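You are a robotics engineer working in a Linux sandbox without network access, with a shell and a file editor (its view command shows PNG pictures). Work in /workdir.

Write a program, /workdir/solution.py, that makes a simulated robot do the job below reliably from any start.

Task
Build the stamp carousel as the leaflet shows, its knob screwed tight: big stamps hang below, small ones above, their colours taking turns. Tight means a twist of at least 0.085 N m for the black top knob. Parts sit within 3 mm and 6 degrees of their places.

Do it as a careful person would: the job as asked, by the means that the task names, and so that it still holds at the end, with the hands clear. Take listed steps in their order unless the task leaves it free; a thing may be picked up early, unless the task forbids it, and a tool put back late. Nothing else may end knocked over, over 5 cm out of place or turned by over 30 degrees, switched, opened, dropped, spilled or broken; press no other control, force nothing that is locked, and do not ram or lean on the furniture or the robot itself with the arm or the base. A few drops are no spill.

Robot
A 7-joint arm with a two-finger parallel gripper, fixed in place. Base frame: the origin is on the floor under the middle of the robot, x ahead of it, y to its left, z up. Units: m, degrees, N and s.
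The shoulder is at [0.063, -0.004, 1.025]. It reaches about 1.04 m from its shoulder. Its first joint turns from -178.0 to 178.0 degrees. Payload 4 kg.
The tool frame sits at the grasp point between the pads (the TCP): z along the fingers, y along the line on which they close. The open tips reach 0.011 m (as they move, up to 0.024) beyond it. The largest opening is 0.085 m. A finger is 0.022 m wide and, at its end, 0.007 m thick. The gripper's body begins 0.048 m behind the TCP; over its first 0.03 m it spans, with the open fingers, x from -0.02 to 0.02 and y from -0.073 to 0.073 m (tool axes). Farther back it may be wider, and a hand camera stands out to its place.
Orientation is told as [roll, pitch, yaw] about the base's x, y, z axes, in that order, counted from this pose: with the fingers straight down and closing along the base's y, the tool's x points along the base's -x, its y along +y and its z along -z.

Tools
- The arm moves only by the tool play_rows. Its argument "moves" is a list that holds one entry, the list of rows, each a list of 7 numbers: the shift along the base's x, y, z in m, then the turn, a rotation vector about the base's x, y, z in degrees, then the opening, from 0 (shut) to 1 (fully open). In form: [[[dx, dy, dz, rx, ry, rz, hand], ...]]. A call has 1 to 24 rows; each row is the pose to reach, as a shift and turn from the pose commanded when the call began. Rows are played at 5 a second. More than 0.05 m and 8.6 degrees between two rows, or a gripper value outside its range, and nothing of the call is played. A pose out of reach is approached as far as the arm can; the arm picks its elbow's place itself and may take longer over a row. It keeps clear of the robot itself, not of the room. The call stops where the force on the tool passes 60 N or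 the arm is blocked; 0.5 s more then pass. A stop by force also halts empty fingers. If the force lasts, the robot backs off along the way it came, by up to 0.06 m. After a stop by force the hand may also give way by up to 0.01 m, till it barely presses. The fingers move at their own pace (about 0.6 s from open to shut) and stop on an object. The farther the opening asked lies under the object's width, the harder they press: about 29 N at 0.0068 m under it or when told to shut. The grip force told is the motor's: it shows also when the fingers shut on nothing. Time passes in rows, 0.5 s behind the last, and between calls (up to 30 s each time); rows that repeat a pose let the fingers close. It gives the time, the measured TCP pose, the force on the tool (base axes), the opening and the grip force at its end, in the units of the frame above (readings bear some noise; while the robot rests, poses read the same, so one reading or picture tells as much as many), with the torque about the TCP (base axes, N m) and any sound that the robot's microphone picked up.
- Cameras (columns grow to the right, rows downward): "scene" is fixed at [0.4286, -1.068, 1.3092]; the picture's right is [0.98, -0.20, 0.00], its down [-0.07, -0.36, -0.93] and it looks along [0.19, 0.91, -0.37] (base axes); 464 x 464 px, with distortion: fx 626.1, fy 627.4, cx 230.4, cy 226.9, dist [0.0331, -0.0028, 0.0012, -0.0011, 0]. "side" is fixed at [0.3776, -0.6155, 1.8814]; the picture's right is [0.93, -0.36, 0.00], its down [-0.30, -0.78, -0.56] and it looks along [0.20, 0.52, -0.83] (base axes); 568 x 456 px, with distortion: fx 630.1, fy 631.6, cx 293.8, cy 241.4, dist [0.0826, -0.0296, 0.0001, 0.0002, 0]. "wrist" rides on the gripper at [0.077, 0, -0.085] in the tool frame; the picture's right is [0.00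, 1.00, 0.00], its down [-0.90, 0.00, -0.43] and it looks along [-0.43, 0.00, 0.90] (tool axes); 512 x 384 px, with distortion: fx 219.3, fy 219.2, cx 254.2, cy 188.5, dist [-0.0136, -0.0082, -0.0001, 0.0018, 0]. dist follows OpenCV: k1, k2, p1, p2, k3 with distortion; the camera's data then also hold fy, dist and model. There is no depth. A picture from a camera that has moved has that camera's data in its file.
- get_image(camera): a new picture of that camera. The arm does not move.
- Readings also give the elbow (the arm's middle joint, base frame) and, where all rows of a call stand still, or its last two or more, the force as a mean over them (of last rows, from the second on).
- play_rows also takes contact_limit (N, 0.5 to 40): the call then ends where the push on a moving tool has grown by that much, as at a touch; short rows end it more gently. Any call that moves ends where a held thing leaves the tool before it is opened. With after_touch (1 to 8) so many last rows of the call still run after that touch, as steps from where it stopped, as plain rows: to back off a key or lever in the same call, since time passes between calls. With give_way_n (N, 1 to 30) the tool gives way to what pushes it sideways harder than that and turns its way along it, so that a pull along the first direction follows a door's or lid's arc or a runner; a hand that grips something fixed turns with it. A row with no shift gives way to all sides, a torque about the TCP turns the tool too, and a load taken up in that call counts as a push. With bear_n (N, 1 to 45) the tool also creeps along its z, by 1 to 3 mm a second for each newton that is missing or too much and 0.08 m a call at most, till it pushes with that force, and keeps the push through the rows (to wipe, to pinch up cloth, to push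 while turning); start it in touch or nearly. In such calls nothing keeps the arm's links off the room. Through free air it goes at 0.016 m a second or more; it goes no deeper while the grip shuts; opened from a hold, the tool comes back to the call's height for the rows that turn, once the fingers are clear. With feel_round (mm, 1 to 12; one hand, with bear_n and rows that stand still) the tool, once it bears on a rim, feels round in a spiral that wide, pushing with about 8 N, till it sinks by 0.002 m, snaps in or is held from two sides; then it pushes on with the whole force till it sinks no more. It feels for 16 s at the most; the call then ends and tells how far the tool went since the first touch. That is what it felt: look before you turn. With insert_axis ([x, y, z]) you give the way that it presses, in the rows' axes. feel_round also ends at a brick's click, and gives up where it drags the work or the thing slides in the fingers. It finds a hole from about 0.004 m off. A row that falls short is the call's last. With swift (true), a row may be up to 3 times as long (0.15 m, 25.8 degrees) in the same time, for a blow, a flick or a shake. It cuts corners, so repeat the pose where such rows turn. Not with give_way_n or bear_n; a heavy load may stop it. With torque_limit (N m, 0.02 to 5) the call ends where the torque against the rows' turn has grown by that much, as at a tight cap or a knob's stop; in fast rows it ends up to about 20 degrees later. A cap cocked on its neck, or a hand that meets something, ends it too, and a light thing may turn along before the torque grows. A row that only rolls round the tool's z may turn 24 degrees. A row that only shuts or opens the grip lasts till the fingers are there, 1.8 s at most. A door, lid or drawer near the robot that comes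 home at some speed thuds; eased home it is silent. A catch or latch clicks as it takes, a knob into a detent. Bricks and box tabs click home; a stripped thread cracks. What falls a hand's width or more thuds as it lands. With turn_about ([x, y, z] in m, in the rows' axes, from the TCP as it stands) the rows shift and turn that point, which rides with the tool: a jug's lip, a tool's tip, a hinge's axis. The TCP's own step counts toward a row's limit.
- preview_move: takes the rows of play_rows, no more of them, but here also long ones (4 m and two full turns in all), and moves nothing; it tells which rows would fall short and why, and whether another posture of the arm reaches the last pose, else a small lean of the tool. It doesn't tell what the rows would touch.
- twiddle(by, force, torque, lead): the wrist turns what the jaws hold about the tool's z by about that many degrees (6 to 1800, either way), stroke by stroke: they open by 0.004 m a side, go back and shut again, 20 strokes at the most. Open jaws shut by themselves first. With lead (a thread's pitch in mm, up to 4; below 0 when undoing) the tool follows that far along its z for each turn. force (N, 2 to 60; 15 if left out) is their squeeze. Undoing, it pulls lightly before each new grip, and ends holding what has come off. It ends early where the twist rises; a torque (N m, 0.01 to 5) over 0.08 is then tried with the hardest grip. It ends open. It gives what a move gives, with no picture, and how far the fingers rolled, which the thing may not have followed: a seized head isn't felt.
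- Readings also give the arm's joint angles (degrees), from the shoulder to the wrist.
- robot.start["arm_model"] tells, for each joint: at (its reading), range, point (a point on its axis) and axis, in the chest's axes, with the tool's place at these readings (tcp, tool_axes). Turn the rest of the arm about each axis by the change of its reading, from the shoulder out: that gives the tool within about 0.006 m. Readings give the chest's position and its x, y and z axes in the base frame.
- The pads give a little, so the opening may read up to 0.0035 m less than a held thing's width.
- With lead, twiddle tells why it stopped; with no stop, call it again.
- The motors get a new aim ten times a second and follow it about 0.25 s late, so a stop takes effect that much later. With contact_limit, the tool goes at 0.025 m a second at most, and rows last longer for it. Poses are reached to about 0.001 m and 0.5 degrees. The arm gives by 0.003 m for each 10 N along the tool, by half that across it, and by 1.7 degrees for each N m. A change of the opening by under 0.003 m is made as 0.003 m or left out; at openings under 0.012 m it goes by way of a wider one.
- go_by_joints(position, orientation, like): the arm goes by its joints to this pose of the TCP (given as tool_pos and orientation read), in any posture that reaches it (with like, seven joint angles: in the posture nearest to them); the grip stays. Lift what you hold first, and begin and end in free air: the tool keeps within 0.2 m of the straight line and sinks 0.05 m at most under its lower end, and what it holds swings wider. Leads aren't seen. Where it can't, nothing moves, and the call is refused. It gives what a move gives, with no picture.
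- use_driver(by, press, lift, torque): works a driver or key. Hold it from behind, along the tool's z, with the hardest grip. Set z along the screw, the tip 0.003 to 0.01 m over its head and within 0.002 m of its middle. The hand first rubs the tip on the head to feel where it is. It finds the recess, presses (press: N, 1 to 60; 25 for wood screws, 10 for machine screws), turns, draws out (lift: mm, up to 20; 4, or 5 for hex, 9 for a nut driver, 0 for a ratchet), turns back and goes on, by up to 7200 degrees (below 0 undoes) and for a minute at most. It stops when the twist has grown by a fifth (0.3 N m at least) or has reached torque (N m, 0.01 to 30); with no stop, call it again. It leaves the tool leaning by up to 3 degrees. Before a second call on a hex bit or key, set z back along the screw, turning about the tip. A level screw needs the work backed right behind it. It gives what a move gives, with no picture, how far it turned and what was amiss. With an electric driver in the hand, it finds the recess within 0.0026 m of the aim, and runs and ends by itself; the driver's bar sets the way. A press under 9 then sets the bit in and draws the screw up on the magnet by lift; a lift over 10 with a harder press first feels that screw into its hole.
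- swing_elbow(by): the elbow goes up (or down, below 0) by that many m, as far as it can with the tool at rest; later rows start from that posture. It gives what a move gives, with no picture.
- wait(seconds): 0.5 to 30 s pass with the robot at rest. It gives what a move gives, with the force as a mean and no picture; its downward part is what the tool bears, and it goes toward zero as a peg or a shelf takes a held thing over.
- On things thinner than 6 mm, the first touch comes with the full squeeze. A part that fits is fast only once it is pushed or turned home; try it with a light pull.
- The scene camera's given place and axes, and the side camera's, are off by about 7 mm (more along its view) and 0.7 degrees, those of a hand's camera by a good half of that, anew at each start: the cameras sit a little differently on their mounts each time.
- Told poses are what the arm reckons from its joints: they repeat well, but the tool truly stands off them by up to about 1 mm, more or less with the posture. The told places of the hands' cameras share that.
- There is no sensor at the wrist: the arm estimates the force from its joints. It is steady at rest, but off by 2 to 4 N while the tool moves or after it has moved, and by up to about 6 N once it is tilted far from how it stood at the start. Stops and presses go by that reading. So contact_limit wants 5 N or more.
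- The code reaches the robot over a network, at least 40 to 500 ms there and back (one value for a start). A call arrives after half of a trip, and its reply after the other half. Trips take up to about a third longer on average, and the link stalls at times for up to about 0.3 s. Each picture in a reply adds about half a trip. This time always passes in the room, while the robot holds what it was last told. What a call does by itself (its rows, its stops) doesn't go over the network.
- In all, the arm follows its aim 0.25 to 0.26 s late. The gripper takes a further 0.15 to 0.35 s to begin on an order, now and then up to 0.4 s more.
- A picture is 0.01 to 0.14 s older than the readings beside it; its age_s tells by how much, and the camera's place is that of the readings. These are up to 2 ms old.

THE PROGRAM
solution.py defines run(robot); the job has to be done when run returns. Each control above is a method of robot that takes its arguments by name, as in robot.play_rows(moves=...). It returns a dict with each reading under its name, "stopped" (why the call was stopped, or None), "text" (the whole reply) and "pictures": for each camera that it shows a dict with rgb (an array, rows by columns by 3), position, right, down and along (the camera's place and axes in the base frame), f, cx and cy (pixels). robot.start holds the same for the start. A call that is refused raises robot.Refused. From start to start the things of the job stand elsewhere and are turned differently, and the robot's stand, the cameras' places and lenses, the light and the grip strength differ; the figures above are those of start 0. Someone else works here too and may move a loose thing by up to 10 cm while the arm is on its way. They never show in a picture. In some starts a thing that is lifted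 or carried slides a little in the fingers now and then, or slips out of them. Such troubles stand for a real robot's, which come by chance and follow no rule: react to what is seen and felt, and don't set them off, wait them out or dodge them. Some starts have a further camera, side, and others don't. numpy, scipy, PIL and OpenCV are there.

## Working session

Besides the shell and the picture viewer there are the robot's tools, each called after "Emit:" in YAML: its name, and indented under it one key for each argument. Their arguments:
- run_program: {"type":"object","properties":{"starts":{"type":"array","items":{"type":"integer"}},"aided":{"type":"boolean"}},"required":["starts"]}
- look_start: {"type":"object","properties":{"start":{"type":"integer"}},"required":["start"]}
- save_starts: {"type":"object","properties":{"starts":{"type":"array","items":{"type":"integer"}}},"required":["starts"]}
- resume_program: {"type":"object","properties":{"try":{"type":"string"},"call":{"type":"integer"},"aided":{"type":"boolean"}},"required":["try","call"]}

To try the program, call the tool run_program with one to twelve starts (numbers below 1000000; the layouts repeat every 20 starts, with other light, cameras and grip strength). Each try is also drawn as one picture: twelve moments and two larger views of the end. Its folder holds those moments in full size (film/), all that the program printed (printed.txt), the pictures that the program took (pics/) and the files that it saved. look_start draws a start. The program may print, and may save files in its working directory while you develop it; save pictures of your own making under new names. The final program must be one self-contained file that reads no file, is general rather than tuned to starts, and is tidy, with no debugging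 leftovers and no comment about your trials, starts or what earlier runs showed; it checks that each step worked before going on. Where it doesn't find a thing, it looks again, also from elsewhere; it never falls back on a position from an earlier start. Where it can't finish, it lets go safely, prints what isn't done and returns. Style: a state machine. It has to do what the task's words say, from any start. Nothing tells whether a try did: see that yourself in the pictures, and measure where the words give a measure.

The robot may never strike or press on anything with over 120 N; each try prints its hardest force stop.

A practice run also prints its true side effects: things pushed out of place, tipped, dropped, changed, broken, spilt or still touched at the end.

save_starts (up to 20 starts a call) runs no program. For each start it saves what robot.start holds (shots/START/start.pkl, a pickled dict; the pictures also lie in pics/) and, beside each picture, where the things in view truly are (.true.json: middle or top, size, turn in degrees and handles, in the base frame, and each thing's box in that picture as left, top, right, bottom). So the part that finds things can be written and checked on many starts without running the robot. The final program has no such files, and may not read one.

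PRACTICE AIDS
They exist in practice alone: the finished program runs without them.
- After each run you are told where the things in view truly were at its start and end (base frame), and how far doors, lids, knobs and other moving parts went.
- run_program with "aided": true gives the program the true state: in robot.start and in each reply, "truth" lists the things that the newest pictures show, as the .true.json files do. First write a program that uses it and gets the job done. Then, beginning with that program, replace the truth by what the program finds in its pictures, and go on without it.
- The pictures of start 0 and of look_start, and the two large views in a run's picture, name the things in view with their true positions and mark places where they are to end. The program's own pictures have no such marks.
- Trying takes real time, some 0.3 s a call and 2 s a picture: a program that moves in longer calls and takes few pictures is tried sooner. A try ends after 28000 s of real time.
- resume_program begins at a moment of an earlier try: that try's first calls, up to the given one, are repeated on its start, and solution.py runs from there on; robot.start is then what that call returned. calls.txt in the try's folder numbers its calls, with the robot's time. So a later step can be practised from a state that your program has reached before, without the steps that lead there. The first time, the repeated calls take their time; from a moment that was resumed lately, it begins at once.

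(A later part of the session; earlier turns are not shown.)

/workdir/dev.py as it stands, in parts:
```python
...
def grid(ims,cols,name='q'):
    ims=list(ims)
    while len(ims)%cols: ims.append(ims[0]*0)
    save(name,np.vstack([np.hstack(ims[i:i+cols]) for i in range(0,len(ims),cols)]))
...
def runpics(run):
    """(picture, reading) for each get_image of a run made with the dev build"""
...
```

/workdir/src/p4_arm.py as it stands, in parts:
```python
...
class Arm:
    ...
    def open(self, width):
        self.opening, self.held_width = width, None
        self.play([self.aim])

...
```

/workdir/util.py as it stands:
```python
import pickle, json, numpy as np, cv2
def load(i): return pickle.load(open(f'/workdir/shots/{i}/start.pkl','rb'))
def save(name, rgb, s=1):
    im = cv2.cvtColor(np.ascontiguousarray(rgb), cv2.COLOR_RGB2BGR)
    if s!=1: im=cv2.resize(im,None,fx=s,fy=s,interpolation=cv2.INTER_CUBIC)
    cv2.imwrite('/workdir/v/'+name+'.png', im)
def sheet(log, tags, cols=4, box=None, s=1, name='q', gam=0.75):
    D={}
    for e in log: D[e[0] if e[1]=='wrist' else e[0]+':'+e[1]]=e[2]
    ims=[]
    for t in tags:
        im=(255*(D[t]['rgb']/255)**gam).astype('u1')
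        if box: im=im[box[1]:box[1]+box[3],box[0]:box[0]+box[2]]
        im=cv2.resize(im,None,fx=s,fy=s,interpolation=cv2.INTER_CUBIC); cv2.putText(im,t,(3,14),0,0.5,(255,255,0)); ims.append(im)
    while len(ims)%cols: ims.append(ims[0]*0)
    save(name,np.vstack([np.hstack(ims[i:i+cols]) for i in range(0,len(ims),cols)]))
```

```bash
cd /workdir && cat src/p6_plans.py src/p7_job.py
```

```text
# ------------------------------------------------------------------------------ grasps

SPARE = 15 * MM     # by so much the fingers open wider than a part
ROOMY = 9 * MM      # more room round the hand than this is no better


class Grasp(NamedTuple):
    merit: float    # the room round the hand, less something for awkwardness
    aim: np.ndarray
    handy: bool     # the part can go on to its place from it or, if it lies, be stood up


def viewpoint(aim):
    """The aim from which a part is looked at before it is taken."""
    return shifted(aim, 30 * MM * (UP - level(aim[3])))


def grip_point_for(step, tilt, height):
    """Where a part goes between the pads, so that they keep off a floor that far under it."""
    point = np.array(step.grip_point) * MM
    depth = (hand_rotation(0, tilt) @ (point - PAD_CORNER))[2]
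    return PAD_CORNER + (point - PAD_CORNER) * min(1, (height - min(0.2 * height, MM)) / depth)


def plan_grasp(arm, bench, part):
    """The best way to take a part, or None."""
    kind, step = part.kind, bench.step_for(part.kind)
    centre = part.point(kind.grip_height)
    if part.upright:
        height = centre[2] - min(part.position[2], bench.board)
        headings = range(-165, 166, 15)
        handy = [(heading, step.tilt) for heading in headings]
    else:
        height = kind.grip_width / 2
        headings = (bearing(-part.axis), bearing(part.axis))
        handy = [(headings[0], tilt) for tilt in (55, 45)]
    makeshift = [(heading, tilt) for heading in headings for tilt in (10, 25, 40)]
    points, obstacles = hand_points(round((kind.grip_width + SPARE) / MM)), bench.obstacles(but=part)
    for holds, penalty in ((handy, 0), (makeshift, 20 * MM)):
        grasps = []
        for heading, tilt in holds:
            aim = aim_at(centre, grip_point_for(step, tilt, height), heading, tilt)
            if arm.reaches(aim, viewpoint(aim), shifted(aim, 80 * MM * UP)):
                room = clearance(carry(pose_of(aim), points), obstacles)
                if room > 1.5 * MM:
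                    merit = min(room, ROOMY) - abs(heading) * 0.015 * MM - penalty
                    grasps.append(Grasp(merit, aim, holds is handy))
        if grasps:
            return max(grasps, key=lambda grasp: grasp.merit)
    return None


def upright_tilt(held):
    """The hand's tilt at which the part that it holds is upright."""
    return float(np.degrees(np.arctan2(held.axis[0], -held.axis[2])))


def plan_putting_down(arm, bench, held):
    """An aim that sets the held part on a free place of the board, from which it can be taken
    well. It is stood upright if the hand can lean that far. None if there is no such place."""
    kind, tilt, height = held.kind, upright_tilt(held), held.kind.grip_height
    spread = kind.radius
    if not -50 < tilt < 60:
        tilt, height, spread = tilt - np.copysign(90, tilt), kind.grip_width / 2, kind.grip_height
    points, obstacles = hand_points(round((kind.grip_width + SPARE) / MM)), bench.obstacles()
    places = sorted(bench.places, key=lambda place: -min(clearance(place[None], obstacles, 0.2), spread + 30 * MM))
    best_merit, best_aim = -1.0, None
    for place in [place for place in places if not bench.is_in_way(standing(kind, place))][:40]:
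        for heading in sorted(range(-150, 181, 30), key=abs):
            aim = aim_at(place + UP * height, held.point(kind.grip_height), heading, tilt)
            part = Part(kind, pose_of(aim) @ held.pose)
            if bench.is_in_way(part) or not arm.reaches(aim, shifted(aim, 120 * MM * UP)):
                continue
            room = min(clearance(carry(pose_of(aim), points), obstacles),
                       min(clearance(np.array([[x, y, bench.board]]), obstacles, 0.2) - radius
                           for x, y, radius, _ in part.columns()))
            grasp = room > 4 * MM and plan_grasp(arm, bench, part)
            merit = grasp.merit + min(room, ROOMY) if grasp else -0.5
            if merit > 1.6 * ROOMY:
                return aim
            if room > 4 * MM and merit > best_merit:
                best_merit, best_aim = merit, aim
    return best_aim


# --------------------------------------------------------------------------------- job

# Aims from which the hand looks for the foot.
LOOKOUTS = ((0.55, 0.02, 1.05, 0, 25), (0.5, 0.25, 1.1, 0, 30), (0.5, -0.25, 1.1, 0, 30),
            (0.65, 0.0, 1.15, 0, 35))
# Aims from the foot: those that calibrate the camera, and those that show the loose parts.
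CALIBRATION_ROUND = ((-0.13, 0, 0.19, 0, 25), (-0.10, 0.17, 0.14, -60, 40),
                     (-0.13, 0.07, 0.14, -45, 0), (-0.12, 0, 0.13, 0, 55),
                     (-0.13, -0.07, 0.14, 45, 0), (-0.10, -0.17, 0.14, 60, 40))
SURVEY_ROUND = ((-0.14, 0, 0.28, 0, 25), (-0.13, -0.16, 0.24, 0, 25), (-0.13, 0.17, 0.24, 0, 25))
WIDER_ROUND = ((-0.10, 0.33, 0.24, 0, 25), (0, 0.17, 0.24, -50, 35), (-0.2, 0, 0.24, 0, 15),
               (0, -0.17, 0.24, 20, 35), (-0.10, -0.30, 0.24, 0, 25))

CARRY_HEIGHT = 70 * MM      # over the board: clear of the tallest loose part
TIGHT = 0.17                # N m, twice what is asked, as the readings are rough
PATIENCE = 9                # setbacks in a row


class State(Enum):
    START = auto()          # find the foot, calibrate, find the parts
    CHOOSE = auto()         # decide which part to take
    GRASP = auto()
    THREAD = auto()         # sleeves, washers and wheels go over the rod
    HANG = auto()           # a stamp goes into a fork ...
    PARK = auto()           # ... turns the wheel on, and is let down
    REGRIP = auto()         # a stamp that already hangs is taken, to turn the wheel on
    MOUNT = auto()          # the knob goes onto the rod's tip ...
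    SCREW = auto()          # ... is run down ...
    TIGHTEN = auto()        # ... and made tight
    CHECK = auto()          # look whether the part is in its place
    PUT_DOWN = auto()       # set the held part where it can be taken better
    RECOVER = auto()        # get the hand free after a setback
    SURVEY = auto()         # find everything anew
    FINISH = auto()
    GIVE_UP = auto()
    DONE = auto()


PLACING = {"sleeve": State.THREAD, "washer": State.THREAD, "wheel": State.THREAD,
           "stamp": State.HANG, "knob": State.MOUNT}


class Builder:
    """The state machine. Each state is a method that returns the next state."""

    def __init__(self, robot):
        self.robot, self.arm = robot, Arm(robot)
        self.bench = None
        self.tint = None            # the board's colour in the camera
        self.target = None          # the part that is to be taken
        self.held = None            # the part in the hand, posed in the tool frame
        self.setbacks = 0           # since a part last went into its place

    def run(self):
        state = State.START
        while state is not State.DONE:
            try:
                state = getattr(self, state.name.lower())()
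            except (Setback, self.robot.Refused) as trouble:
                state = self.after(trouble, state)

    def after(self, trouble, state):
        """The state that follows a trouble."""
        print(f"Setback in {state.name}: {trouble}")
        self.setbacks += 1
        if self.arm.held_width is None:
            self.held = None
        if self.setbacks > PATIENCE or state is State.FINISH:
            return State.GIVE_UP
        return State.RECOVER if self.bench else State.START

    # ---- seeing

    def look(self):
        return View(self.robot.get_image(camera="wrist")["pictures"]["wrist"], self.arm, self.tint)

    def look_round(self, bench, aims):
        views = []
        for aim in aims:
            opening = None if self.held else FULL_OPENING
            self.travel(self.free_above(shifted(np.array(aim, float), bench.rod), opening, bench), opening, bench)
            view = self.look()
            views.append(view.behind(carry(view.tool, self.held.bulk())) if self.held else view)
        return views

    def look_at_work(self):
        """Measures how the part sits in the hand, and tracks the carousel."""
        view, kind = self.look(), self.held.kind
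        part = Part(SHADED_WASHER if kind is WASHER else kind, view.tool @ self.held.pose)
        if kind is not KNOB:        # black between black fingers shows too badly
            across = view.tool[:3, 1]
            ahead = np.cross(across, UP)
            freedom = shifts(1.5 * MM, ahead, UP) + shifts(0.3 * MM, across)
            if kind.rim:
                freedom += turns(4, across) + turns(1, ahead) + turns(3, UP)
            seen = fit(part, [view], freedom)
            slide = seen.position - part.position
            if not kind.rim and np.linalg.norm(slide) < 2.5 * MM:   # as much error as slide
                seen.pose = frame(-slide / 2) @ seen.pose
            if seen.support > 0.35:
                part, self.held = seen, Part(kind, np.linalg.inv(view.tool) @ seen.pose)
        return self.bench.track(view.behind(part.bulk()))

    # ---- moving

    def free_air(self, opening, bench):
        """A test for aims: whether the hand, with what it holds, is well clear of everything."""
        widths = {round(width / MM) for width in (self.arm.width, opening) if width is not None}
        bulk = np.concatenate([hand_points(width) for width in widths] + ([self.held.bulk()] if self.held else []))
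        obstacles = bench.obstacles()

        def is_free(aim):
            points = carry(pose_of(aim), bulk)
            return (points[:, 2].min() > bench.board + CARRY_HEIGHT and not self.arm.is_cramped(aim)
                    and clearance(points, obstacles) > ROOMY)
        return is_free

    def free_above(self, aim, opening=None, bench=None):
        """The lowest aim in free air, at or over the given one."""
        is_free = self.free_air(opening, bench or self.bench)
        while not is_free(aim):
            aim = shifted(aim, 5 * MM * UP)
        return aim

    def travel(self, aim, opening=None, bench=None):
        """Goes up, across and down to an aim, no higher than it takes to clear everything."""
        is_free = self.free_air(opening, bench or self.bench)
        start, end = self.arm.aim.copy(), aim.copy()
        start[2] = end[2] = max(start[2], end[2])
        while not all(is_free(on_way) for on_way in [start] + between(start, end, 15 * MM)):
            start[2] = end[2] = start[2] + 10 * MM
        if start[2] > self.arm.aim[2] + MM:
            self.arm.move(start)
        if opening is not None:
            self.arm.opening = opening
        self.arm.move(end, end, aim, aim)

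    def back_off(self, distance):
        self.arm.settle(shifted(self.arm.aim, -distance * self.arm.pose[:3, 2]))

    # ---- holding

    def take(self, part, aim):
        """Lowers the open hand over a part and grips it."""
        kind = part.kind
        self.travel(shifted(aim, UP * max(20 * MM, kind.height - kind.grip_height + 14 * MM)))
        if not self.arm.feel(aim) and self.arm.aim[2] > aim[2] + 1.5 * MM:
            raise Setback("the hand met something on its way down")
        self.arm.settle(aim)
        if not self.arm.grip(kind.grip_width):
            self.arm.open(kind.grip_width + SPARE)
            raise Setback(f"the fingers missed the {kind.name}")
        pose = np.linalg.inv(self.arm.pose) @ part.pose
        pose[1, 3] -= carry(pose, UP * kind.grip_height)[1]     # the pads centre it
        self.held = Part(kind, pose)

    def let_go(self):
        width, self.held = self.held.kind.grip_width, None
        self.arm.open(width + 11 * MM)

    def holding_at(self, point, heading=0.0, height=0.0):
        """The aim that holds the part upright, with that height of its axis at `point`."""
        return aim_at(point, self.held.point(height), heading, upright_tilt(self.held))

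    def held_height(self):
        """Height of the held part's underside over the board."""
        return carry(self.arm.pose, self.held.position)[2] - self.bench.board

    def bring_over_rod(self, heading):
        """Carries the part to just over the rod's tip, with a look at both on the way."""
        if self.held.kind.rim:      # near the rod, a wheel would hide the carousel
            self.travel(self.free_above(self.arm.aim))
            self.look_at_work()
        short = level(heading) * max(30 * MM, upright_tilt(self.held) * 1.8 * MM)
        self.travel(self.holding_at(self.bench.rod - short + UP * (ROD_TOP + 12 * MM), heading))
        self.look_at_work()
        over = self.holding_at(self.bench.rod + UP * (ROD_TOP + 4 * MM), heading)
        self.arm.move(shifted(over, 5 * MM * UP))
        self.arm.settle(over)

    def lower_to(self, height, step):
        """Lowers the part's underside to a height. Tells whether it got there untouched."""
        drop = self.held_height() - height
        return drop < 0.5 * MM or self.arm.feel(shifted(self.arm.aim, -drop * UP), step=step)

    def work_down(self, seat):
        """Lowers the part along the rod till it bears on its seat, feeling round where it catches."""
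        for _ in range(5):
            if (self.lower_to(ROD_SHOULDER - 5 * MM, 2 * MM) and self.lower_to(seat + 6 * MM, 10 * MM)
                    and self.lower_to(seat - 6 * MM, 2 * MM)):
                raise Setback("the part found no seat")
            if self.held_height() > seat + 2.5 * MM:
                self.arm.feel_round()
            if self.held_height() < seat + 2.5 * MM:
                return
        if self.held_height() > ROD_SHOULDER - 3 * MM:
            raise Setback("the part does not go over the rod's tip")

    # ---- states

    def start(self):
        self.arm.opening = FULL_OPENING
        self.arm.move(shifted(self.arm.aim, UP * max(1.08 - self.arm.aim[2], 0)))
        for lookout in LOOKOUTS:
            self.arm.swing(np.array(lookout, float))
            view = self.look()
            foot = find_foot(view)
            if foot:
                break
        else:
            raise Setback("the foot is nowhere to be seen")
        self.tint = view.tint
        views = [view] + self.look_round(Bench(foot), CALIBRATION_ROUND)
        mount = calibrate(views, [foot]).mount
        marks = [part for kind in (BIG_WHEEL, SMALL_WHEEL)
                 for part in surest(search(views, kind, standing_guesses, foot.position[2]))[:1]]
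        self.arm.calibration = calibrate(views, [foot] + marks, mount)
        self.bench = Bench(foot)
        self.bench.take_stock(views)
        self.bench.map_board()
        return State.CHOOSE

    def choose(self):
        bench = self.bench
        if bench.done == len(STEPS):
            return State.FINISH
        if bench.kind.family == "stamp":
            bench.fork = round((ENTRY + 15 - bench.wheel.yaw) / 60) % 6
            if bench.forks[bench.fork]:
                return State.REGRIP
        merits = {}
        for part in bench.loose:
            in_way = bench.is_in_way(part) and self.setbacks < PATIENCE / 2
            grasp = (in_way or part.kind is bench.kind) and plan_grasp(self.arm, bench, part)
            if grasp:
                merits[part] = (in_way, part.support > GOOD, part.upright,
                                grasp.merit - 0.005 * apart(part.position, bench.rod))
        if not merits:
            raise Setback(f"no {bench.kind.name} is to be seen within reach")
        self.target = max(merits, key=merits.get)
        return State.GRASP

    def grasp(self):
        bench, part = self.bench, self.target
        opening = part.kind.grip_width + SPARE
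        self.travel(self.free_above(viewpoint(plan_grasp(self.arm, bench, part).aim), opening), opening)
        view = self.look()
        seen = fit(part, [view], table_freedom(part))
        if seen.support < FAIR or apart(seen.position, part.position) > 8 * MM:
            raise Setback(f"the {part.kind.name} is not where it was")
        part.pose = seen.pose
        bench.notice_strays(view)
        grasp = plan_grasp(self.arm, bench, part)
        if not grasp:
            raise Setback(f"there is no room to take the {part.kind.name}")
        bench.loose.remove(part)
        self.take(part, grasp.aim)
        self.arm.move(shifted(grasp.aim, 20 * MM * UP), step=10 * MM)
        if grasp.handy and part.upright and part.kind is bench.kind:
            return PLACING[part.kind.family]
        return State.PUT_DOWN

    def thread(self):
        kind, seat, heading = self.held.kind, self.bench.step.seat, 0.0
        if kind.rim:
            yaw = bearing((hand_rotation(0, self.arm.aim[4]) @ self.held.pose[:3, :3])[:, 0])
            heading = wrap(ENTRY + self.bench.yaw - yaw, 60)
        self.bring_over_rod(heading)
        try:
            self.work_down(seat)
        except Slipped:
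            if self.held_height() > ROD_SHOULDER:
                raise
            self.arm.open(kind.grip_width + SPARE)      # it has run down the rod by itself
            self.lower_to(seat + 3 * MM, 10 * MM)
        self.let_go()
        self.back_off(55 * MM)
        return State.CHECK

    def hang(self):
        bench, kind = self.bench, self.held.kind
        wheel = bench.wheel.kind

        def neck_at(radius):
            return self.holding_at(bench.fork_point(radius), height=kind.sink - 11 * MM)

        self.travel(neck_at(wheel.radius + kind.radius + 5 * MM))
        if not self.look_at_work():
            raise Setback("the wheel is not in view")
        mouth = neck_at(wheel.radius + 7 * MM)
        self.arm.settle(mouth)
        if not self.arm.feel(neck_at(wheel.seat), force=6):
            self.arm.settle(neck_at(wheel.radius + kind.radius + 5 * MM))
            raise Setback("the stamp did not go into its fork")
        return State.PARK

    def park(self):
        bench, kind, wheel = self.bench, self.held.kind, self.bench.wheel
        now, end = (wheel.yaw + 60 * bench.fork) % 360, PARKED + bench.yaw

        def over_seat(angle, lift):
            seat = wheel.point(PLATE) + (wheel.kind.seat + 0.5 * MM) * level(angle)
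            return self.holding_at(seat, height=kind.sink - lift)

        angles = np.linspace(now, end, int(abs(end - now) / 4) + 2)[1:]
        if not self.arm.feel(*(over_seat(angle, 10 * MM) for angle in angles), force=9):
            raise Setback("the wheel does not turn")
        bench.wheel = standing(wheel.kind, wheel.position, wheel.yaw + end - now)
        self.arm.settle(over_seat(end, 3.5 * MM))
        self.let_go()
        self.back_off(30 * MM)
        return State.CHECK

    def regrip(self):
        bench, kind = self.bench, self.bench.forks[self.bench.fork]

        def aim_for(stamp):
            return aim_at(stamp.point(kind.grip_height), np.array(bench.step.grip_point) * MM, 0, bench.step.tilt)

        stamp = standing(kind, bench.fork_point(bench.wheel.kind.seat) - UP * kind.sink)
        self.travel(self.free_above(viewpoint(aim_for(stamp))), kind.grip_width + 11 * MM)
        view = self.look()
        bench.track(view)
        stamp = bench.hung_stamp([view], kind, bench.fork)
        if not stamp:
            raise Setback("the stamp is not in its fork")
        self.take(stamp, aim_for(stamp))
        self.arm.settle(shifted(self.arm.aim, 9 * MM * UP))
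        return State.PARK

    def mount(self):
        self.bring_over_rod(self.arm.aim[3])
        if self.arm.feel(shifted(self.arm.aim, -14 * MM * UP), force=5, step=1.5 * MM):
            raise Setback("the knob missed the rod")
        if self.held_height() > ROD_TOP - 1.3 * MM:
            self.arm.feel_round()
        if apart(carry(self.arm.pose, self.held.position), self.bench.rod) > 3 * MM:
            raise Setback("the knob did not find the rod's tip")
        return State.SCREW

    def screw(self):
        self.held = None
        for _ in range(5):
            stopped = self.arm.twiddle(by=900, force=15, torque=0.12, lead=1.0)
            if self.arm.width < KNOB.grip_width:
                raise Setback("the knob is not on the rod")
            self.arm.settle(np.array([*self.bench.rod[:2], *self.arm.aim[2:4], 0]))
            if stopped:
                return State.TIGHTEN
        raise Setback("the knob does not run down")

    def tighten(self):
        """Turns the knob on by single degrees, till the wrist feels that it is tight."""
        def twist():
            self.arm.move(self.arm.aim - (0, 0, 0, 1, 0))
            return self.arm.reading["torque"][2]

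        self.arm.settle(self.arm.aim - (0, 0, 0, min(self.arm.roll, 0), 0))
        idle = np.mean([twist() for _ in range(6)])
        if not self.arm.grip(KNOB.grip_width):
            raise Setback("the knob is not on the rod")
        twists = [twist() for _ in range(3)]
        while np.mean(twists[-3:]) - idle < TIGHT:
            if len(twists) > 25:
                raise Setback("the knob does not come tight")
            twists.append(twist())
        self.arm.open(KNOB.grip_width + SPARE)
        self.back_off(45 * MM)
        return State.CHECK

    def check(self):
        bench, kind, view = self.bench, self.bench.kind, self.look()
        if not kind.rim:
            bench.track(view)
        if kind.family == "stamp":
            stamp = bench.hung_stamp([view], kind, bench.fork)
            if not stamp:
                raise Setback("the stamp is not in its fork")
            known, bench.forks[bench.fork] = bench.forks[bench.fork], kind
            seat = bench.fork_point(bench.wheel.kind.seat) - UP * kind.sink
            if not known and np.linalg.norm(stamp.position - seat) > 2.6 * MM:
                return State.REGRIP
            if all(bench.forks) and kind is bench.step.kinds[1]:
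                bench.finish_step()
            elif known:
                self.setbacks += 1
                return State.CHOOSE
        elif kind is SLEEVE:        # its seat was felt, and the washer's height will confirm it
            bench.finish_step()
        else:
            part = bench.on_rod([view])
            if not bench.is_seated(part):
                raise Setback(f"the {kind.name} is not in its place")
            bench.finish_step(part)
        self.setbacks = 0
        return State.CHOOSE

    def put_down(self):
        self.set_down()
        self.setbacks += 1
        return State.CHOOSE if self.setbacks <= PATIENCE else State.GIVE_UP

    def set_down(self):
        aim = plan_putting_down(self.arm, self.bench, self.held)
        if aim is None:
            raise Setback(f"there is no room to put the {self.held.kind.name} down")
        self.travel(shifted(aim, 15 * MM * UP))
        self.arm.feel(shifted(aim, -6 * MM * UP), force=5, step=1.5 * MM)
        part = Part(self.held.kind, pose_of(aim) @ self.held.pose)
        self.let_go()
        self.arm.settle(shifted(aim, 30 * MM * UP))
        self.bench.loose.append(part)

    def free_hand(self):
        """Leaves a stamp in the fork that it is in, and rises into free air."""
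        bench = self.bench
        if not self.held:
            self.arm.open(max(self.arm.width, KNOB.grip_width + 8 * MM))
        elif self.held.kind.family == "stamp" and bench.wheel and self.held_height() < bench.step.seat + 20 * MM:
            if apart(carry(self.arm.pose, self.held.position), bench.rod) < bench.wheel.kind.radius:
                self.let_go()
        self.arm.settle(self.free_above(self.arm.aim))

    def recover(self):
        self.free_hand()
        return State.SURVEY

    def survey(self):
        bench = self.bench
        views = self.look_round(bench, SURVEY_ROUND)
        if not bench.wheel:
            for foot in surest(search(views, FOOT, standing_guesses, bench.board))[:1]:
                bench.rod = foot.position
        elif bench.kind.family == "stamp":
            bench.recount_forks(views)
        bench.take_stock(views)
        if self.held:
            retry = self.held.kind is bench.kind and self.setbacks % 2 == 1 and abs(
                upright_tilt(self.held) - bench.step.tilt) < 8
            return PLACING[bench.kind.family] if retry else State.PUT_DOWN
        if bench.shortage() > 0:
            part = bench.kind.family in ("washer", "wheel", "knob") and bench.on_rod(views)
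            if part and part.kind is KNOB:
                grip_point = np.array(bench.step.grip_point) * MM
                aim = aim_at(np.append(bench.rod[:2], part.point(KNOB.grip_height)[2]), grip_point, -90, 0)
                self.travel(aim, KNOB.grip_width + SPARE)
                return State.SCREW
            if part and bench.is_seated(part):
                bench.finish_step(part)
            else:
                bench.take_stock(views + self.look_round(bench, WIDER_ROUND))
        return State.CHOOSE

    def finish(self):
        self.travel(shifted(np.array(SURVEY_ROUND[0], float), self.bench.rod))
        print("The carousel is built, and its knob is tight.")
        return State.DONE

    def give_up(self):
        """Sets down what the hand holds, gets clear, and tells what is left."""
        if self.bench:
            with suppress(Setback, self.robot.Refused):
                self.free_hand()
                if self.held:
                    self.set_down()
                self.arm.settle(self.free_above(self.arm.aim))
        left = STEPS[self.bench.done:] if self.bench else STEPS
        print("Not done:", ", ".join(step.name for step in left) or "moving the hand away")
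        return State.DONE


def run(robot):
    Builder(robot).run()
```

```bash
cd /workdir && cat tail_dev.py build.sh dev.py stats.py; ls runs/016_start5; wc runs/016_start*/trace.txt
```

```text
# ---- development only
import pickle as _pk, traceback as _tb
_TR, _CALLS = [], []
def _say(*a): _TR.append(' '.join(str(x) for x in a))
class _Spy:
    def __init__(s, robot):
        s._r = robot; s.start = robot.start; s.Refused = robot.Refused; s.n = 0; s.npic = 0
        _CALLS.append(('start', {}, s._strip(robot.start))); s.hook = None
    def _strip(s, r):
        r = dict(r); r['pictures'] = {c: {k: v for k, v in p.items() if k != 'rgb'} for c, p in (r.get('pictures') or {}).items()}
        return r
    def __getattr__(s, name):
        f = getattr(s._r, name)
        def call(**kw):
            s.n += 1
            try: r = f(**kw)
            except s.Refused as e:
                _CALLS.append((name, kw, str(e))); _say('   REFUSED', s.n, name, e); raise
            _CALLS.append((name, kw, s._strip(r)))
            if name == 'get_image': s.npic += 1; _say('   pic', s.npic, 'call', s.n)
            elif r.get('stopped') or name != 'play_rows' or len(kw) > 1 or 'sound' in r['text'] or 'hear' in r['text']:
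                _say('   call', s.n, name, {k: v for k, v in kw.items() if k not in ('moves', 'like', 'orientation', 'position')}, r['tool_pos'], 'F', r['force'], 'w', r['grip_width'], (r.get('stopped') or '')[:60], {k: v for k, v in r.items() if 'sound' in k or 'hear' in k or 'roll' in k or 'went' in k})
            return r
        return call
_fit = fit
def fit(part, views, freedom, reach=6):
    import sys
    out = _fit(part, views, freedom, reach); who = sys._getframe(1).f_code.co_name
    if who == '<genexpr>': who = sys._getframe(2).f_code.co_name
    if who not in ('search', 'find_foot', '<listcomp>'):
        _say('     fit', who, part.kind.name, 'at', out.position.round(4), 'd', ((out.point(part.kind.grip_height) - part.point(part.kind.grip_height)) * 1000).round(1), 'lean', np.degrees(out.axis[:2]).round(1), ('yaw %.1f' % out.yaw) if part.kind.rim else '', 'sup %.2f/%d' % (out.support, out.in_view))
    return out
def _wrap(name):
    f = getattr(Builder, name)
    def g(self, *a):
        b = self.bench
        _say('%s t=%s step=%d fork=%d' % (name.upper(), self.arm.reading['time_s'], b.done if b else 0, b.fork if b else 0), *a)
        r = f(self, *a); b = self.bench
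        if name == 'grasp' and b.strays: _say('   STRAYS', [(p.kind.name, p.upright, p.position.round(3).tolist(), round(p.support, 2)) for p in b.strays])
        if name in ('start', 'survey'): _say('   rod', b.rod.round(4), 'yaw %.1f' % b.yaw, [k and k.colour for k in b.forks], '; '.join('%s%s %s %.2f' % (p.kind.name.replace(' stamp', ''), '' if p.upright else ' LYING %d' % bearing(p.axis), (p.position * 1000).round().astype(int).tolist(), p.support) for p in b.loose))
        return r
    setattr(Builder, name, g)
for _s in State:
    if _s is not State.DONE: _wrap(_s.name.lower())
_wrap('after')
_settle = Arm.settle
def _st(self, aim):
    n = self.robot.n; _settle(self, aim); _say('     settle', aim.round(4).tolist(), 'err', ((self.pose[:3, 3] - aim[:3]) * 1000).round(1), 'F', self.reading['force'])
Arm.settle = _st
def run(robot):
    try: Builder(_Spy(robot)).run()
    except Exception:
        _say(_tb.format_exc()); raise
    finally:
        open('trace.txt', 'w').write('\n'.join(_TR) + '\n'); _pk.dump(_CALLS, open('calls.pkl', 'wb'))
#!/bin/bash
cd /workdir
if [ "$1" = final ]; then cat src/p*.py > solution.py; else cat src/p*.py tail_dev.py > solution.py; fi
python -m py_compile solution.py && (python -m pyflakes solution.py 2>/dev/null || true)
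import pickle, glob, numpy as np, cv2, time
from util import save
np.set_printoptions(precision=2,suppress=True,linewidth=200)
exec(''.join(open(f).read() for f in sorted(glob.glob('/workdir/src/p*.py'))))
def oldlog(run):
    return {t:(p,r,tr) for t,c,p,r,tr in pickle.load(open(f'/workdir/runs/{run}/log.pkl','rb')) if c=='wrist'}
class _R: pass
_R.start=pickle.load(open('/workdir/runs/012_start0/calls.pkl','rb'))[0][2]
def mkarm(reading,cal=Calibration()):
    a=Arm(_R); a.reading=dict(_R.start,**reading); a.calibration=cal; return a
def mk(e,tint=None,cal=Calibration()): return View(e[0],mkarm(e[1],cal),tint)
def draw(view,parts,s=2,box=None,edges=False,mask=False,label=''):
    im=(np.clip(view.rgb*np.array([.58,.52,.44]),0,1)**0.8*255).astype('u1')
    if box is not None and len(box)==1:
        c=view.project(parts[0].point(parts[0].kind.mark)); h=box[0]; box=(int(np.clip(c[0]-h,0,512-2*h)),int(np.clip(c[1]-h,0,384-2*h)),2*h,2*h)
    x0,y0,w,h=box or (0,0,512,384)
    im=cv2.resize(im[y0:y0+h,x0:x0+w],None,fx=s,fy=s,interpolation=cv2.INTER_CUBIC)
    T=lambda u:tuple(np.clip((u-(x0,y0)+.5)*s-.5,-1e4,1e4).round().astype(int).tolist())
    if mask:
        for c in cv2.findContours(view.hidden,cv2.RETR_LIST,cv2.CHAIN_APPROX_NONE)[0]:
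            for u in c[:,0]: cv2.circle(im,T(u),0,(0,255,255))
    for p in parts:
        for col,P,U,N in outlines(view,p):
            for u in U: cv2.circle(im,T(u),0 if s<3 else 1,(255,0,255) if col!='red' else (0,255,255),-1)
    if label: cv2.putText(im,label,(3,14),0,0.45,(255,255,0))
    return im
def grid(ims,cols,name='q'):
    ims=list(ims)
    while len(ims)%cols: ims.append(ims[0]*0)
    save(name,np.vstack([np.hstack(ims[i:i+cols]) for i in range(0,len(ims),cols)]))
KN={'carousel foot':FOOT,'steel sleeve':SLEEVE,'white washer':WASHER,'big stamp wheel':BIG_WHEEL,'small stamp wheel':SMALL_WHEEL,'big red stamp':RED,'big blue stamp':BLUE,'small green stamp':GREEN,'small yellow stamp':YELLOW}
def true_parts(tr):
    return [Part(KN[t['name']],frame([*t['centre'][:2],.744+(PEG if 'washer' in t['name'] else 0)],turn(UP,t['yaw']))) for t in tr if t['name'] in KN]
m=np.load('/workdir/m0.npy'); M0=frame(m[:3],Rotation.from_rotvec(m[3:]).as_matrix())
import json
from PIL import Image
def runpics(run):
    """(picture, reading) for each get_image of a run made with the dev build"""
    C=pickle.load(open(f'/workdir/runs/{run}/calls.pkl','rb')); out=[None]
    files=[f for f in sorted(glob.glob(f'/workdir/runs/{run}/pics/*_wrist.png'))]
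    idx=[n for n,c in enumerate(C) if c[0]=='get_image']; files=files[len(files)-len(idx):]
    for n,f in zip(idx,files):
        p=dict(C[n][2]['pictures']['wrist']); p['rgb']=np.array(Image.open(f).convert('RGB'))
        out.append((p,next(c[2] for c in C[n::-1] if c[0]!='get_image' and isinstance(c[2],dict))))
    return out
def startup(P,stock=True):
    v0=mk(P[1]); views=[v0]+[mk(p,v0.tint) for p in P[2:8]]
    foot=find_foot(v0); mount=calibrate(views,[foot]).mount
    marks=[p for k in (BIG_WHEEL,SMALL_WHEEL) for p in surest(search(views,k,standing_guesses,foot.position[2]))[:1]]
    cal=calibrate(views,[foot]+marks,mount); b=Bench(foot); b.cal=cal; b.views=views; b.tint=v0.tint
    if stock: b.take_stock(views); b.map_board()
    return b
def mvec(m): return np.r_[m[:3,3]*1000,Rotation.from_matrix(m[:3,:3]).as_rotvec(degrees=True)]
import re,sys,glob,collections,numpy as np
np.set_printoptions(precision=1,suppress=True,linewidth=200)
S=collections.defaultdict(list)
for f in sorted(sum((glob.glob(f'runs/{a}*/trace.txt') for a in sys.argv[1:]),[])):
    step=0
    for l in open(f):
        m=re.search(r'step=(\d)',l)
        if m: step=int(m[1])
        m=re.match(r'\s+fit (\w+) (.*) at \[(.*?)\] d \[(.*?)\] lean \[(.*?)\].*sup (.*)/(\d+)',l)
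        if m and int(m[7])>0: S[(m[1],m[2],step)].append([*map(float,m[4].split()),float(m[6]),int(m[7])])
for k,v in sorted(S.items()):
    v=np.array(v); print(k,len(v),'d',v[:,:3].mean(0),'sd',v[:,:3].std(0),'max %.1f'%np.abs(v[:,:3]-v[:,:3].mean(0)).max(),'sup %.2f..%.2f n>=%d'%(v[:,3].min(),np.median(v[:,3]),v[:,4].min()))
calls.pkl
calls.txt
film
film.png
pics
printed.txt
solution.py
trace.txt
   359   4117  24286 runs/016_start5/trace.txt
   449   5616  35817 runs/016_start7/trace.txt
   398   5130  30810 runs/016_start8/trace.txt
   439   5283  32024 runs/016_start9/trace.txt
  1645  20146 122937 total
```

```bash
cd /workdir && sed -n '1,62p' runs/016_start5/trace.txt | cut -c1-220; echo ......; grep -n "step=4" runs/016_start5/trace.txt | head -5
```

```text
START t=0.0 step=0 fork=0
   call 2 go_by_joints {} [0.5501, 0.0204, 1.0502] F [2.4, -0.2, 1.3] w 0.0853  {}
   pic 1 call 3
   pic 2 call 5
   pic 3 call 7
   pic 4 call 9
   pic 5 call 11
   pic 6 call 14
   pic 7 call 16
   rod [0.7199 0.0519 0.7446] yaw -0.7 [] sleeve [570, 116, 745] 0.94; sleeve [569, -8, 745] 0.94; washer [624, 115, 754] 1.00; washer [622, -9, 754] 1.00; big wheel [739, 227, 745] 0.95; big red [624, 181, 745] 0.93; bi
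CHOOSE t=30.9 step=0 fork=0
GRASP t=30.9 step=0 fork=0
   pic 8 call 18
     fit grasp sleeve at [0.5704 0.1161 0.7446] d [0.1 0.1 0. ] lean [0. 0.]  sup 1.00/17
   call 20 play_rows {'contact_limit': 7} [0.5637, 0.1109, 0.8001] F [1.5, 0.7, 2.1] w 0.0288  {}
     settle [0.5622, 0.1114, 0.798, 30.0, 52.0] err [ 0.2 -0.2  0.3] F [1.9, 0.6, 2.2]
   STRAYS [('sleeve', np.False_, [0.734, 0.699, 0.751], np.float64(1.0))]
THREAD t=46.5 step=0 fork=0
   pic 9 call 26
     fit look_at_work sleeve at [0.6262 0.0512 0.9499] d [-0.4 -0.4  1.3] lean [0.1 0.6]  sup 1.00/22
     fit track foot at [0.7198 0.0523 0.7446] d [-0.1  0.3  0. ] lean [0. 0.]  sup 0.91/57
     settle [0.7107, 0.0524, 0.9946, 0.0, 51.9926] err [ 0.3 -0.1 -0.1] F [1.9, 2.4, 1.8]
   call 29 play_rows {'contact_limit': 7} [0.7107, 0.0524, 0.9785] F [2.6, 2.0, 1.9] w 0.0136  {}
   call 30 play_rows {'contact_limit': 7} [0.7116, 0.0522, 0.822] F [3.2, 2.1, 1.5] w 0.0136  {}
   call 31 play_rows {'contact_limit': 7} [0.7113, 0.0524, 0.817] F [2.8, 2.4, 1.9] w 0.0136 stopped in row 6: the force on the tool changed by as much a {}
     settle [0.6674, 0.0523, 0.8482, 0.0, 51.9926] err [-0.2  0.2  0. ] F [1.7, 1.6, 2.1]
CHECK t=68.3 step=0 fork=0
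   pic 10 call 34
     fit track foot at [0.7194 0.0521 0.7446] d [-0.5  0.   0. ] lean [0. 0.]  sup 0.95/85
CHOOSE t=68.3 step=1 fork=0
GRASP t=68.3 step=1 fork=0
   pic 11 call 36
     fit grasp washer at [0.6239 0.115  0.7536] d [ 0.3 -0.3  0. ] lean [0. 0.]  sup 1.00/37
   call 38 play_rows {'contact_limit': 7} [0.6255, 0.1035, 0.7704] F [2.0, 1.3, 1.7] w 0.0364  {}
     settle [0.6239, 0.1039, 0.7692, 90.0, 52.0] err [ 0.3  0.2 -0.3] F [2.0, 1.6, 1.7]
   STRAYS [('sleeve', np.False_, [0.734, 0.699, 0.751], np.float64(1.0))]
THREAD t=80.7 step=1 fork=0
   pic 12 call 44
     fit look_at_work washer at [0.6264 0.0519 0.9488] d [ 0.2 -0.2 -0.5] lean [-0.1 -0.1]  sup 0.86/59
     fit track foot at [0.7198 0.0521 0.7446] d [ 0.1 -0.   0. ] lean [0. 0.]  sup 0.94/65
     settle [0.7087, 0.0522, 0.9573, 0.0, 51.772] err [-0.1  0.1 -0.4] F [2.3, 1.3, 0.9]
   call 47 play_rows {'contact_limit': 7} [0.7095, 0.0524, 0.9413] F [1.7, 0.5, 1.8] w 0.022  {}
   call 48 play_rows {'contact_limit': 7} [0.7093, 0.0522, 0.8404] F [2.3, 0.7, 2.5] w 0.022  {}
   call 49 play_rows {'contact_limit': 7} [0.7098, 0.0522, 0.8344] F [3.1, 2.4, 2.0] w 0.022 stopped in row 6: the force on the tool changed by as much a {}
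     settle [0.6656, 0.052, 0.8659, 0.0, 51.772] err [-0.1  0.2 -0. ] F [1.2, 0.3, 1.9]
CHECK t=101.5 step=1 fork=0
   pic 13 call 52
     fit track foot at [0.7196 0.052  0.7446] d [-0.1 -0.2  0. ] lean [0. 0.]  sup 0.95/83
     fit on_rod washer at [0.718  0.052  0.8202] d [-1.6 -0.   3.6] lean [0. 0.]  sup 0.91/43
AFTER t=101.5 step=1 fork=0 the washer is not in its place State.CHECK
RECOVER t=101.5 step=1 fork=0
     settle [0.6656, 0.052, 0.8659, 0.0, 51.772] err [ 0.1  0.1 -0.2] F [1.4, 0.4, 1.7]
SURVEY t=103.8 step=1 fork=0
   pic 14 call 57
   pic 15 call 59
   pic 16 call 61
     fit on_rod washer at [0.7204 0.0525 0.8157] d [ 0.1  0.3 -0.9] lean [0. 0.]  sup 0.90/78
   rod [0.7202 0.0521 0.7446] yaw -0.7 [] washer [622, -8, 754] 1.00; big wheel [740, 227, 745] 0.97; big red [625, 244, 745] 1.00; big red [625, 182, 745] 0.96; big red [568, 307, 745] 0.94; big blue [567, 245, 745] 1.0
CHOOSE t=115.3 step=2 fork=0
GRASP t=115.3 step=2 fork=0
   pic 17 call 63
     fit grasp big wheel at [0.7392 0.2269 0.7446] d [-0.3 -0.4  0. ] lean [0. 0.] yaw -30.8 sup 0.97/204
......
206:CHOOSE t=304.1 step=4 fork=1
207:GRASP t=304.1 step=4 fork=1
212:THREAD t=315.2 step=4 fork=1
220:AFTER t=331.9 step=4 fork=1 the arm stopped short State.THREAD
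221:RECOVER t=331.9 step=4 fork=1
```

```bash
cd /workdir && sed -n '206,250p' runs/016_start5/trace.txt | cut -c1-250; echo ......; grep -n "step=4" runs/016_start8/trace.txt | head -8
```

```text
CHOOSE t=304.1 step=4 fork=1
GRASP t=304.1 step=4 fork=1
   pic 39 call 186
     fit grasp sleeve at [ 0.5689 -0.0078  0.7446] d [0.2 0.2 0. ] lean [0. 0.]  sup 1.00/18
   call 188 play_rows {'contact_limit': 7} [0.5631, -0.0083, 0.8019] F [3.4, 1.2, 2.9] w 0.028  {}
     settle [0.5615, -0.0078, 0.8001, 0.0, 38.0] err [0.5 0.1 0.1] F [3.3, 1.1, 2.9]
THREAD t=315.2 step=4 fork=1
   pic 40 call 194
     fit look_at_work sleeve at [0.6503 0.0518 0.9511] d [-0.5 -0.4  1.4] lean [-0.   0.4]  sup 1.00/21
     fit fit_wheel big wheel at [0.7194 0.0517 0.8207] d [-0.6 -0.5  0.7] lean [-0.6 -1.4] yaw 148.4 sup 0.64/97
     settle [0.7121, 0.0525, 0.9964, 0.0, 38.0659] err [-0.1 -0.6 -0.2] F [2.1, 1.5, 2.4]
   call 197 play_rows {'contact_limit': 7} [0.7126, 0.0528, 0.9795] F [4.1, 1.8, 0.1] w 0.0132  {}
   call 198 play_rows {'contact_limit': 7} [0.7131, 0.0528, 0.9067] F [2.4, 2.0, 2.5] w 0.0132  {}
   call 199 play_rows {'contact_limit': 7} [0.7136, 0.053, 0.9014] F [-1.4, 1.3, 8.5] w 0.0132  {}
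AFTER t=331.9 step=4 fork=1 the arm stopped short State.THREAD
RECOVER t=331.9 step=4 fork=1
     settle [0.7121, 0.0533, 0.8934, -0.0774, 38.0265] err [0.  0.  0.1] F [1.9, 0.2, 0.5]
SURVEY t=334.3 step=4 fork=1
   pic 41 call 205
   pic 42 call 207
   pic 43 call 209
   pic 44 call 211
   pic 45 call 213
   pic 46 call 215
   pic 47 call 217
   pic 48 call 219
   rod [0.7192 0.0521 0.7446] yaw -0.7 ['red', 'blue', 'red', 'blue', 'red', 'blue'] washer [622, -9, 754] 1.00; small wheel [743, -113, 745] 0.92; small green [562, -198, 745] 1.00; small green [621, -136, 745] 0.99; small green [621, -74, 745] 0.99
CHOOSE t=360.6 step=4 fork=1
AFTER t=360.6 step=4 fork=1 no sleeve is to be seen within reach State.CHOOSE
RECOVER t=360.6 step=4 fork=1
     settle [0.6192, -0.2479, 0.9846, 0.0, 25.0] err [-0.1 -0.1 -0.5] F [2.9, 2.8, 0.7]
SURVEY t=368.6 step=4 fork=1
   pic 49 call 224
   pic 50 call 226
   pic 51 call 228
   pic 52 call 230
   pic 53 call 232
   pic 54 call 234
   pic 55 call 236
   pic 56 call 238
   rod [0.7192 0.0521 0.7446] yaw -0.7 ['red', 'blue', 'red', 'blue', 'red', 'blue'] sleeve LYING 85 [558, -181, 751] 0.60; washer [622, -9, 754] 1.00; small wheel [743, -113, 745] 0.92; small green [621, -136, 745] 1.00; small green [621, -74, 745] 
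CHOOSE t=395.2 step=4 fork=1
GRASP t=395.2 step=4 fork=1
   pic 57 call 240
     fit grasp sleeve at [ 0.555  -0.1833  0.7515] d [-3.2 -2.2  0. ] lean [ 3.3 57.2]  sup 0.17/12
......
245:CHOOSE t=301.0 step=4 fork=1
246:GRASP t=301.0 step=4 fork=1
251:THREAD t=310.1 step=4 fork=1
260:CHECK t=327.2 step=4 fork=1
```

```bash
cd /workdir && python - <<'E'
import pickle
C=pickle.load(open('runs/016_start5/calls.pkl','rb'))
for n in range(198,204):
    name,kw,r=C[n]; print(n,name,{k:v for k,v in kw.items() if k!='moves'}, [[round(x,4) for x in row] for row in kw.get('moves',[[]])[0][-2:]], len(kw.get('moves',[[]])[0])); print('   ',r['text'][:700].replace('\n',' | '))
E
sed -n '245,300p' runs/016_start8/trace.txt | cut -c1-250
```

```text
198 play_rows {'contact_limit': 7} [[0.0003, 0.0001, -0.0635, -0.0073, -0.0012, -0.0046, 0.0], [0.0003, 0.0001, -0.0726, -0.0073, -0.0012, -0.0046, 0.0]] 8
    time_s: 328.2 | tool_pos: [0.7131, 0.0528, 0.9067] | orientation: [-0.1, 38.2, 179.7] | force: [2.4, 2.0, 2.5] | torque: [-0.34, 0.42, -0.25] | grip_width: 0.0132 | finger_force: 39.3 | joint angles: [19.2, 35.5, 19.3, 100.2, -41.7, 9.8, 31.6] | elbow: [0.294, 0.0761, 1.3661] | joints allow a turn about the tool's z of: [230.0, -250.0] | chest position: [-0.0, -0.0, 1.0248] | chest axes: [[1.0, 0.0, 0.0], [0.0, 1.0, 0.0], [0.0, 0.0, 1.0]]
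199 play_rows {'contact_limit': 7} [[-0.0001, -0.0002, -0.0097, -0.0394, -0.0044, -0.0175, 0.0], [-0.0001, -0.0002, -0.0116, -0.0394, -0.0044, -0.0175, 0.0]] 6
    time_s: 330.1 | tool_pos: [0.7136, 0.053, 0.9014] | orientation: [-0.2, 38.4, 179.7] | force: [-1.4, 1.3, 8.5] | torque: [-0.22, 0.18, -0.34] | grip_width: 0.0132 | finger_force: 39.8 | joint angles: [18.0, 35.9, 17.4, 100.6, -42.0, 8.4, 32.3] | elbow: [0.2981, 0.071, 1.3641] | joints allow a turn about the tool's z of: [240.0, -250.0] | chest position: [-0.0002, -0.0, 1.0248] | chest axes: [[1.0, 0.0, 0.0002], [0.0, 1.0, 0.0], [-0.0002, 0.0, 1.0]]
200 play_rows {} [[0.0, 0.0, 0.0, -0.0793, 0.0002, -0.0004, 0.2859]] 1
    time_s: 331.9 | tool_pos: [0.713, 0.0533, 0.896] | orientation: [-0.1, 38.3, 179.8] | force: [2.1, 0.1, 0.7] | torque: [-0.11, 0.22, -0.08] | grip_width: 0.0244 | finger_force: 0.0 | joint angles: [17.5, 36.3, 16.5, 100.8, -42.1, 7.6, 32.5] | elbow: [0.3011, 0.07, 1.3628] | joints allow a turn about the tool's z of: [240.0, -250.0] | chest position: [-0.0, -0.0, 1.0248] | chest axes: [[1.0, 0.0, 0.0], [0.0, 1.0, 0.0], [0.0, 0.0, 1.0]]
201 play_rows {} [[0.0, -0.0, 0.0, -0.0034, 0.0, -0.0, 0.3976]] 1
    time_s: 333.2 | tool_pos: [0.713, 0.0533, 0.8961] | orientation: [-0.1, 38.3, 179.8] | force: [2.0, 0.1, 0.6] | mean force: [2.03, 0.17, 0.64] | torque: [-0.12, 0.22, -0.1] | grip_width: 0.0344 | finger_force: 0.1 | joint angles: [17.5, 36.3, 16.5, 100.8, -42.1, 7.6, 32.5] | elbow: [0.3011, 0.07, 1.3628] | joints allow a turn about the tool's z of: [240.0, -250.0] | chest position: [-0.0, -0.0, 1.0248] | chest axes: [[1.0, 0.0, 0.0], [0.0, 1.0, 0.0], [0.0, 0.0, 1.0]]
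202 play_rows {} [[0.0, 0.0, 0.0, 0.0, 0.0, 0.0, 0.3976], [0.0, 0.0, 0.0, 0.0, 0.0, 0.0, 0.3976]] 2
    time_s: 334.3 | tool_pos: [0.713, 0.0533, 0.8961] | orientation: [-0.1, 38.3, 179.8] | force: [1.9, 0.2, 0.5] | mean force: [2.03, 0.19, 0.59] | torque: [-0.14, 0.19, -0.1] | grip_width: 0.0344 | finger_force: 0.0 | joint angles: [17.5, 36.3, 16.5, 100.8, -42.1, 7.6, 32.5] | elbow: [0.3011, 0.07, 1.3628] | joints allow a turn about the tool's z of: [240.0, -250.0] | chest position: [-0.0, -0.0, 1.0248] | chest axes: [[1.0, 0.0, 0.0], [0.0, 1.0, 0.0], [0.0, 0.0, 1.0]]
203 play_rows {} [[-0.0005, -0.0001, 0.0984, 0.0, 0.0, 0.0, 0.3976], [-0.0006, -0.0002, 0.1311, 0.0, 0.0, 0.0, 0.3976]] 4
    time_s: 335.8 | tool_pos: [0.712, 0.0528, 1.0272] | orientation: [-0.2, 38.2, 179.8] | force: [3.4, 1.8, 0.6] | torque: [-0.36, 0.3, -0.3] | grip_width: 0.0344 | finger_force: 0.0 | joint angles: [30.9, 27.9, 37.2, 91.2, -30.5, 29.8, 18.7] | elbow: [0.235, 0.0969, 1.3947] | joints allow a turn about the tool's z of: [220.0, -230.0] | chest position: [0.0001, -0.0, 1.0248] | chest axes: [[1.0, 0.0, -0.0001], [0.0, 1.0, 0.0], [0.0001, 0.0, 1.0]]
CHOOSE t=301.0 step=4 fork=1
GRASP t=301.0 step=4 fork=1
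   pic 43 call 204
     fit grasp sleeve at [0.5581 0.0788 0.7441] d [-0.6 -0.6  0. ] lean [0. 0.]  sup 1.00/17
   call 206 play_rows {'contact_limit': 7} [0.5505, 0.0788, 0.7999] F [1.0, -1.7, -0.9] w 0.0283  {}
     settle [0.5507, 0.0788, 0.7996, 0.0, 38.0] err [-0.6  0.4 -0.1] F [1.2, -1.5, -1.1]
THREAD t=310.1 step=4 fork=1
   pic 44 call 212
     fit look_at_work sleeve at [0.6386 0.021  0.9497] d [-2.4 -0.1  0.7] lean [0.  0.1]  sup 0.45/20
     fit fit_wheel big wheel at [0.7097 0.0209 0.82  ] d [-0.5 -0.1  0.6] lean [-1.1 -0.1] yaw 149.6 sup 0.69/93
     settle [0.704, 0.0217, 0.9959, 0.0, 38.1378] err [-0.8 -0.3  0. ] F [-0.9, -0.7, -1.4]
   call 215 play_rows {'contact_limit': 7} [0.7033, 0.0218, 0.9793] F [-3.0, 1.2, 1.8] w 0.0132  {}
   call 216 play_rows {'contact_limit': 7} [0.7016, 0.0221, 0.9027] F [-3.1, -0.4, 0.7] w 0.0132  {}
   call 217 play_rows {'contact_limit': 7} [0.7001, 0.0221, 0.8994] F [-4.5, 0.3, -1.2] w 0.0132 stopped in row 5: the force on the tool changed by as much a {}
     settle [0.6703, 0.022, 0.9421, 0.0, 38.1378] err [-0.1 -0.7  0.1] F [2.2, 0.4, -4.4]
CHECK t=327.2 step=4 fork=1
   pic 45 call 220
     fit fit_wheel big wheel at [0.7104 0.0197 0.82  ] d [ 0.2 -0.7 -0. ] lean [-1.3  1.6] yaw 151.5 sup 0.71/112
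CHOOSE t=327.2 step=5 fork=1
GRASP t=327.2 step=5 fork=1
   pic 46 call 222
     fit grasp washer at [ 0.6149 -0.0433  0.7531] d [0.  0.1 0. ] lean [0. 0.]  sup 1.00/38
   call 224 play_rows {'contact_limit': 7} [0.6124, -0.0436, 0.7734] F [0.9, -0.1, -0.9] w 0.0365  {}
     settle [0.6115, -0.0433, 0.7725, 0.0, 20.0] err [ 0.5 -0.2  0.7] F [1.0, -0.4, -1.2]
THREAD t=336.7 step=5 fork=1
   pic 47 call 230
     fit look_at_work washer at [0.6739 0.0216 0.9494] d [-0.2  0.2 -0. ] lean [-0.1  0.1]  sup 0.91/55
     fit fit_wheel big wheel at [0.7112 0.0196 0.8197] d [ 0.2  0.2 -0.2] lean [-1.7  0.8] yaw 151.8 sup 0.73/128
     settle [0.7075, 0.0202, 0.9612, 0.0, 19.8127] err [-0.1  0.3  0.3] F [2.7, 0.3, -0.5]
   call 233 play_rows {'contact_limit': 7} [0.7083, 0.02, 0.9427] F [0.6, 0.3, -0.8] w 0.0209  {}
   call 234 play_rows {'contact_limit': 7} [0.7079, 0.02, 0.9261] F [-0.3, -0.1, 1.0] w 0.0209  {}
   call 235 play_rows {'contact_limit': 7} [0.7079, 0.02, 0.9139] F [-0.1, -1.3, -0.7] w 0.0209  {}
AFTER t=349.3 step=5 fork=1 the part found no seat State.THREAD
RECOVER t=349.3 step=5 fork=1
     settle [0.7075, 0.0202, 0.9731, 0.0, 19.8127] err [-0.1 -0.2  0.1] F [2.4, 0.4, -2.6]
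SURVEY t=351.1 step=5 fork=1
   pic 48 call 239
   pic 49 call 241
   pic 50 call 243
   rod [0.7103 0.0203 0.7441] yaw 1.5 ['red', 'blue', 'red', 'blue', 'red', 'blue'] small wheel [740, -143, 744] 0.87; small green [562, -235, 744] 1.00; small green [618, -171, 744] 1.00; small green [617, -109, 744] 0.98; small yellow [620, -233, 7
THREAD t=359.4 step=5 fork=1
   pic 51 call 245
     fit look_at_work washer at [0.6745 0.0204 0.9477] d [-0.4  0.1 -0.5] lean [ 0.1 -0.1]  sup 0.86/56
     fit fit_wheel big wheel at [0.7111 0.0195 0.8197] d [-0.5  0.3 -0. ] lean [-1.6  1.2] yaw 151.7 sup 0.78/122
     settle [0.708, 0.0199, 0.9615, 0.0, 19.8127] err [-0.5 -0.1 -0.2] F [-0.1, -1.5, 0.1]
   call 248 play_rows {'contact_limit': 7} [0.7083, 0.0198, 0.9428] F [-0.1, 0.2, 0.2] w 0.0209  {}
   call 249 play_rows {'contact_limit': 7} [0.7081, 0.0199, 0.927] F [1.1, -2.2, -1.5] w 0.0209  {}
   call 250 play_rows {'contact_limit': 7} [0.7084, 0.0199, 0.9146] F [2.5, -1.4, -0.9] w 0.0209  {}
AFTER t=369.9 step=5 fork=1 the part found no seat State.THREAD
RECOVER t=369.9 step=5 fork=1
     settle [0.708, 0.0199, 0.9734, 0.0, 19.8127] err [-0.4 -0.4  0.4] F [0.2, 1.0, -1.1]
SURVEY t=371.6 step=5 fork=1
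   pic 52 call 254
   pic 53 call 256
   pic 54 call 258
   rod [0.7106 0.02   0.7441] yaw 1.5 ['red', 'blue', 'red', 'blue', 'red', 'blue'] small wheel [740, -143, 744] 0.88; small green [618, -171, 744] 1.00; small green [562, -235, 744] 1.00; small green [617, -109, 744] 1.00; small yellow [620, -233, 7
```

```bash
cd /workdir && cat > t3.py <<'E'
from dev import *
P=runpics('016_start8'); Q=runpics('016_start5')
def raw(p,box=(128,96,256,256),s=2,label=''):
    x,y,w,h=box; im=cv2.resize(p[0]['rgb'][y:y+h,x:x+w],None,fx=s,fy=s,interpolation=cv2.INTER_CUBIC)
    im=((im/255.)**0.7*255).astype('u1')
    cv2.putText(im,label,(3,14),0,0.45,(255,255,0)); return im
grid([raw(P[43],label='8:43'),raw(P[44],label='8:44'),raw(P[45],label='8:45'),raw(Q[39],label='5:39'),raw(Q[40],label='5:40'),raw(Q[41],label='5:41')],3)
E
python t3.py
```

```text
(no output)
```

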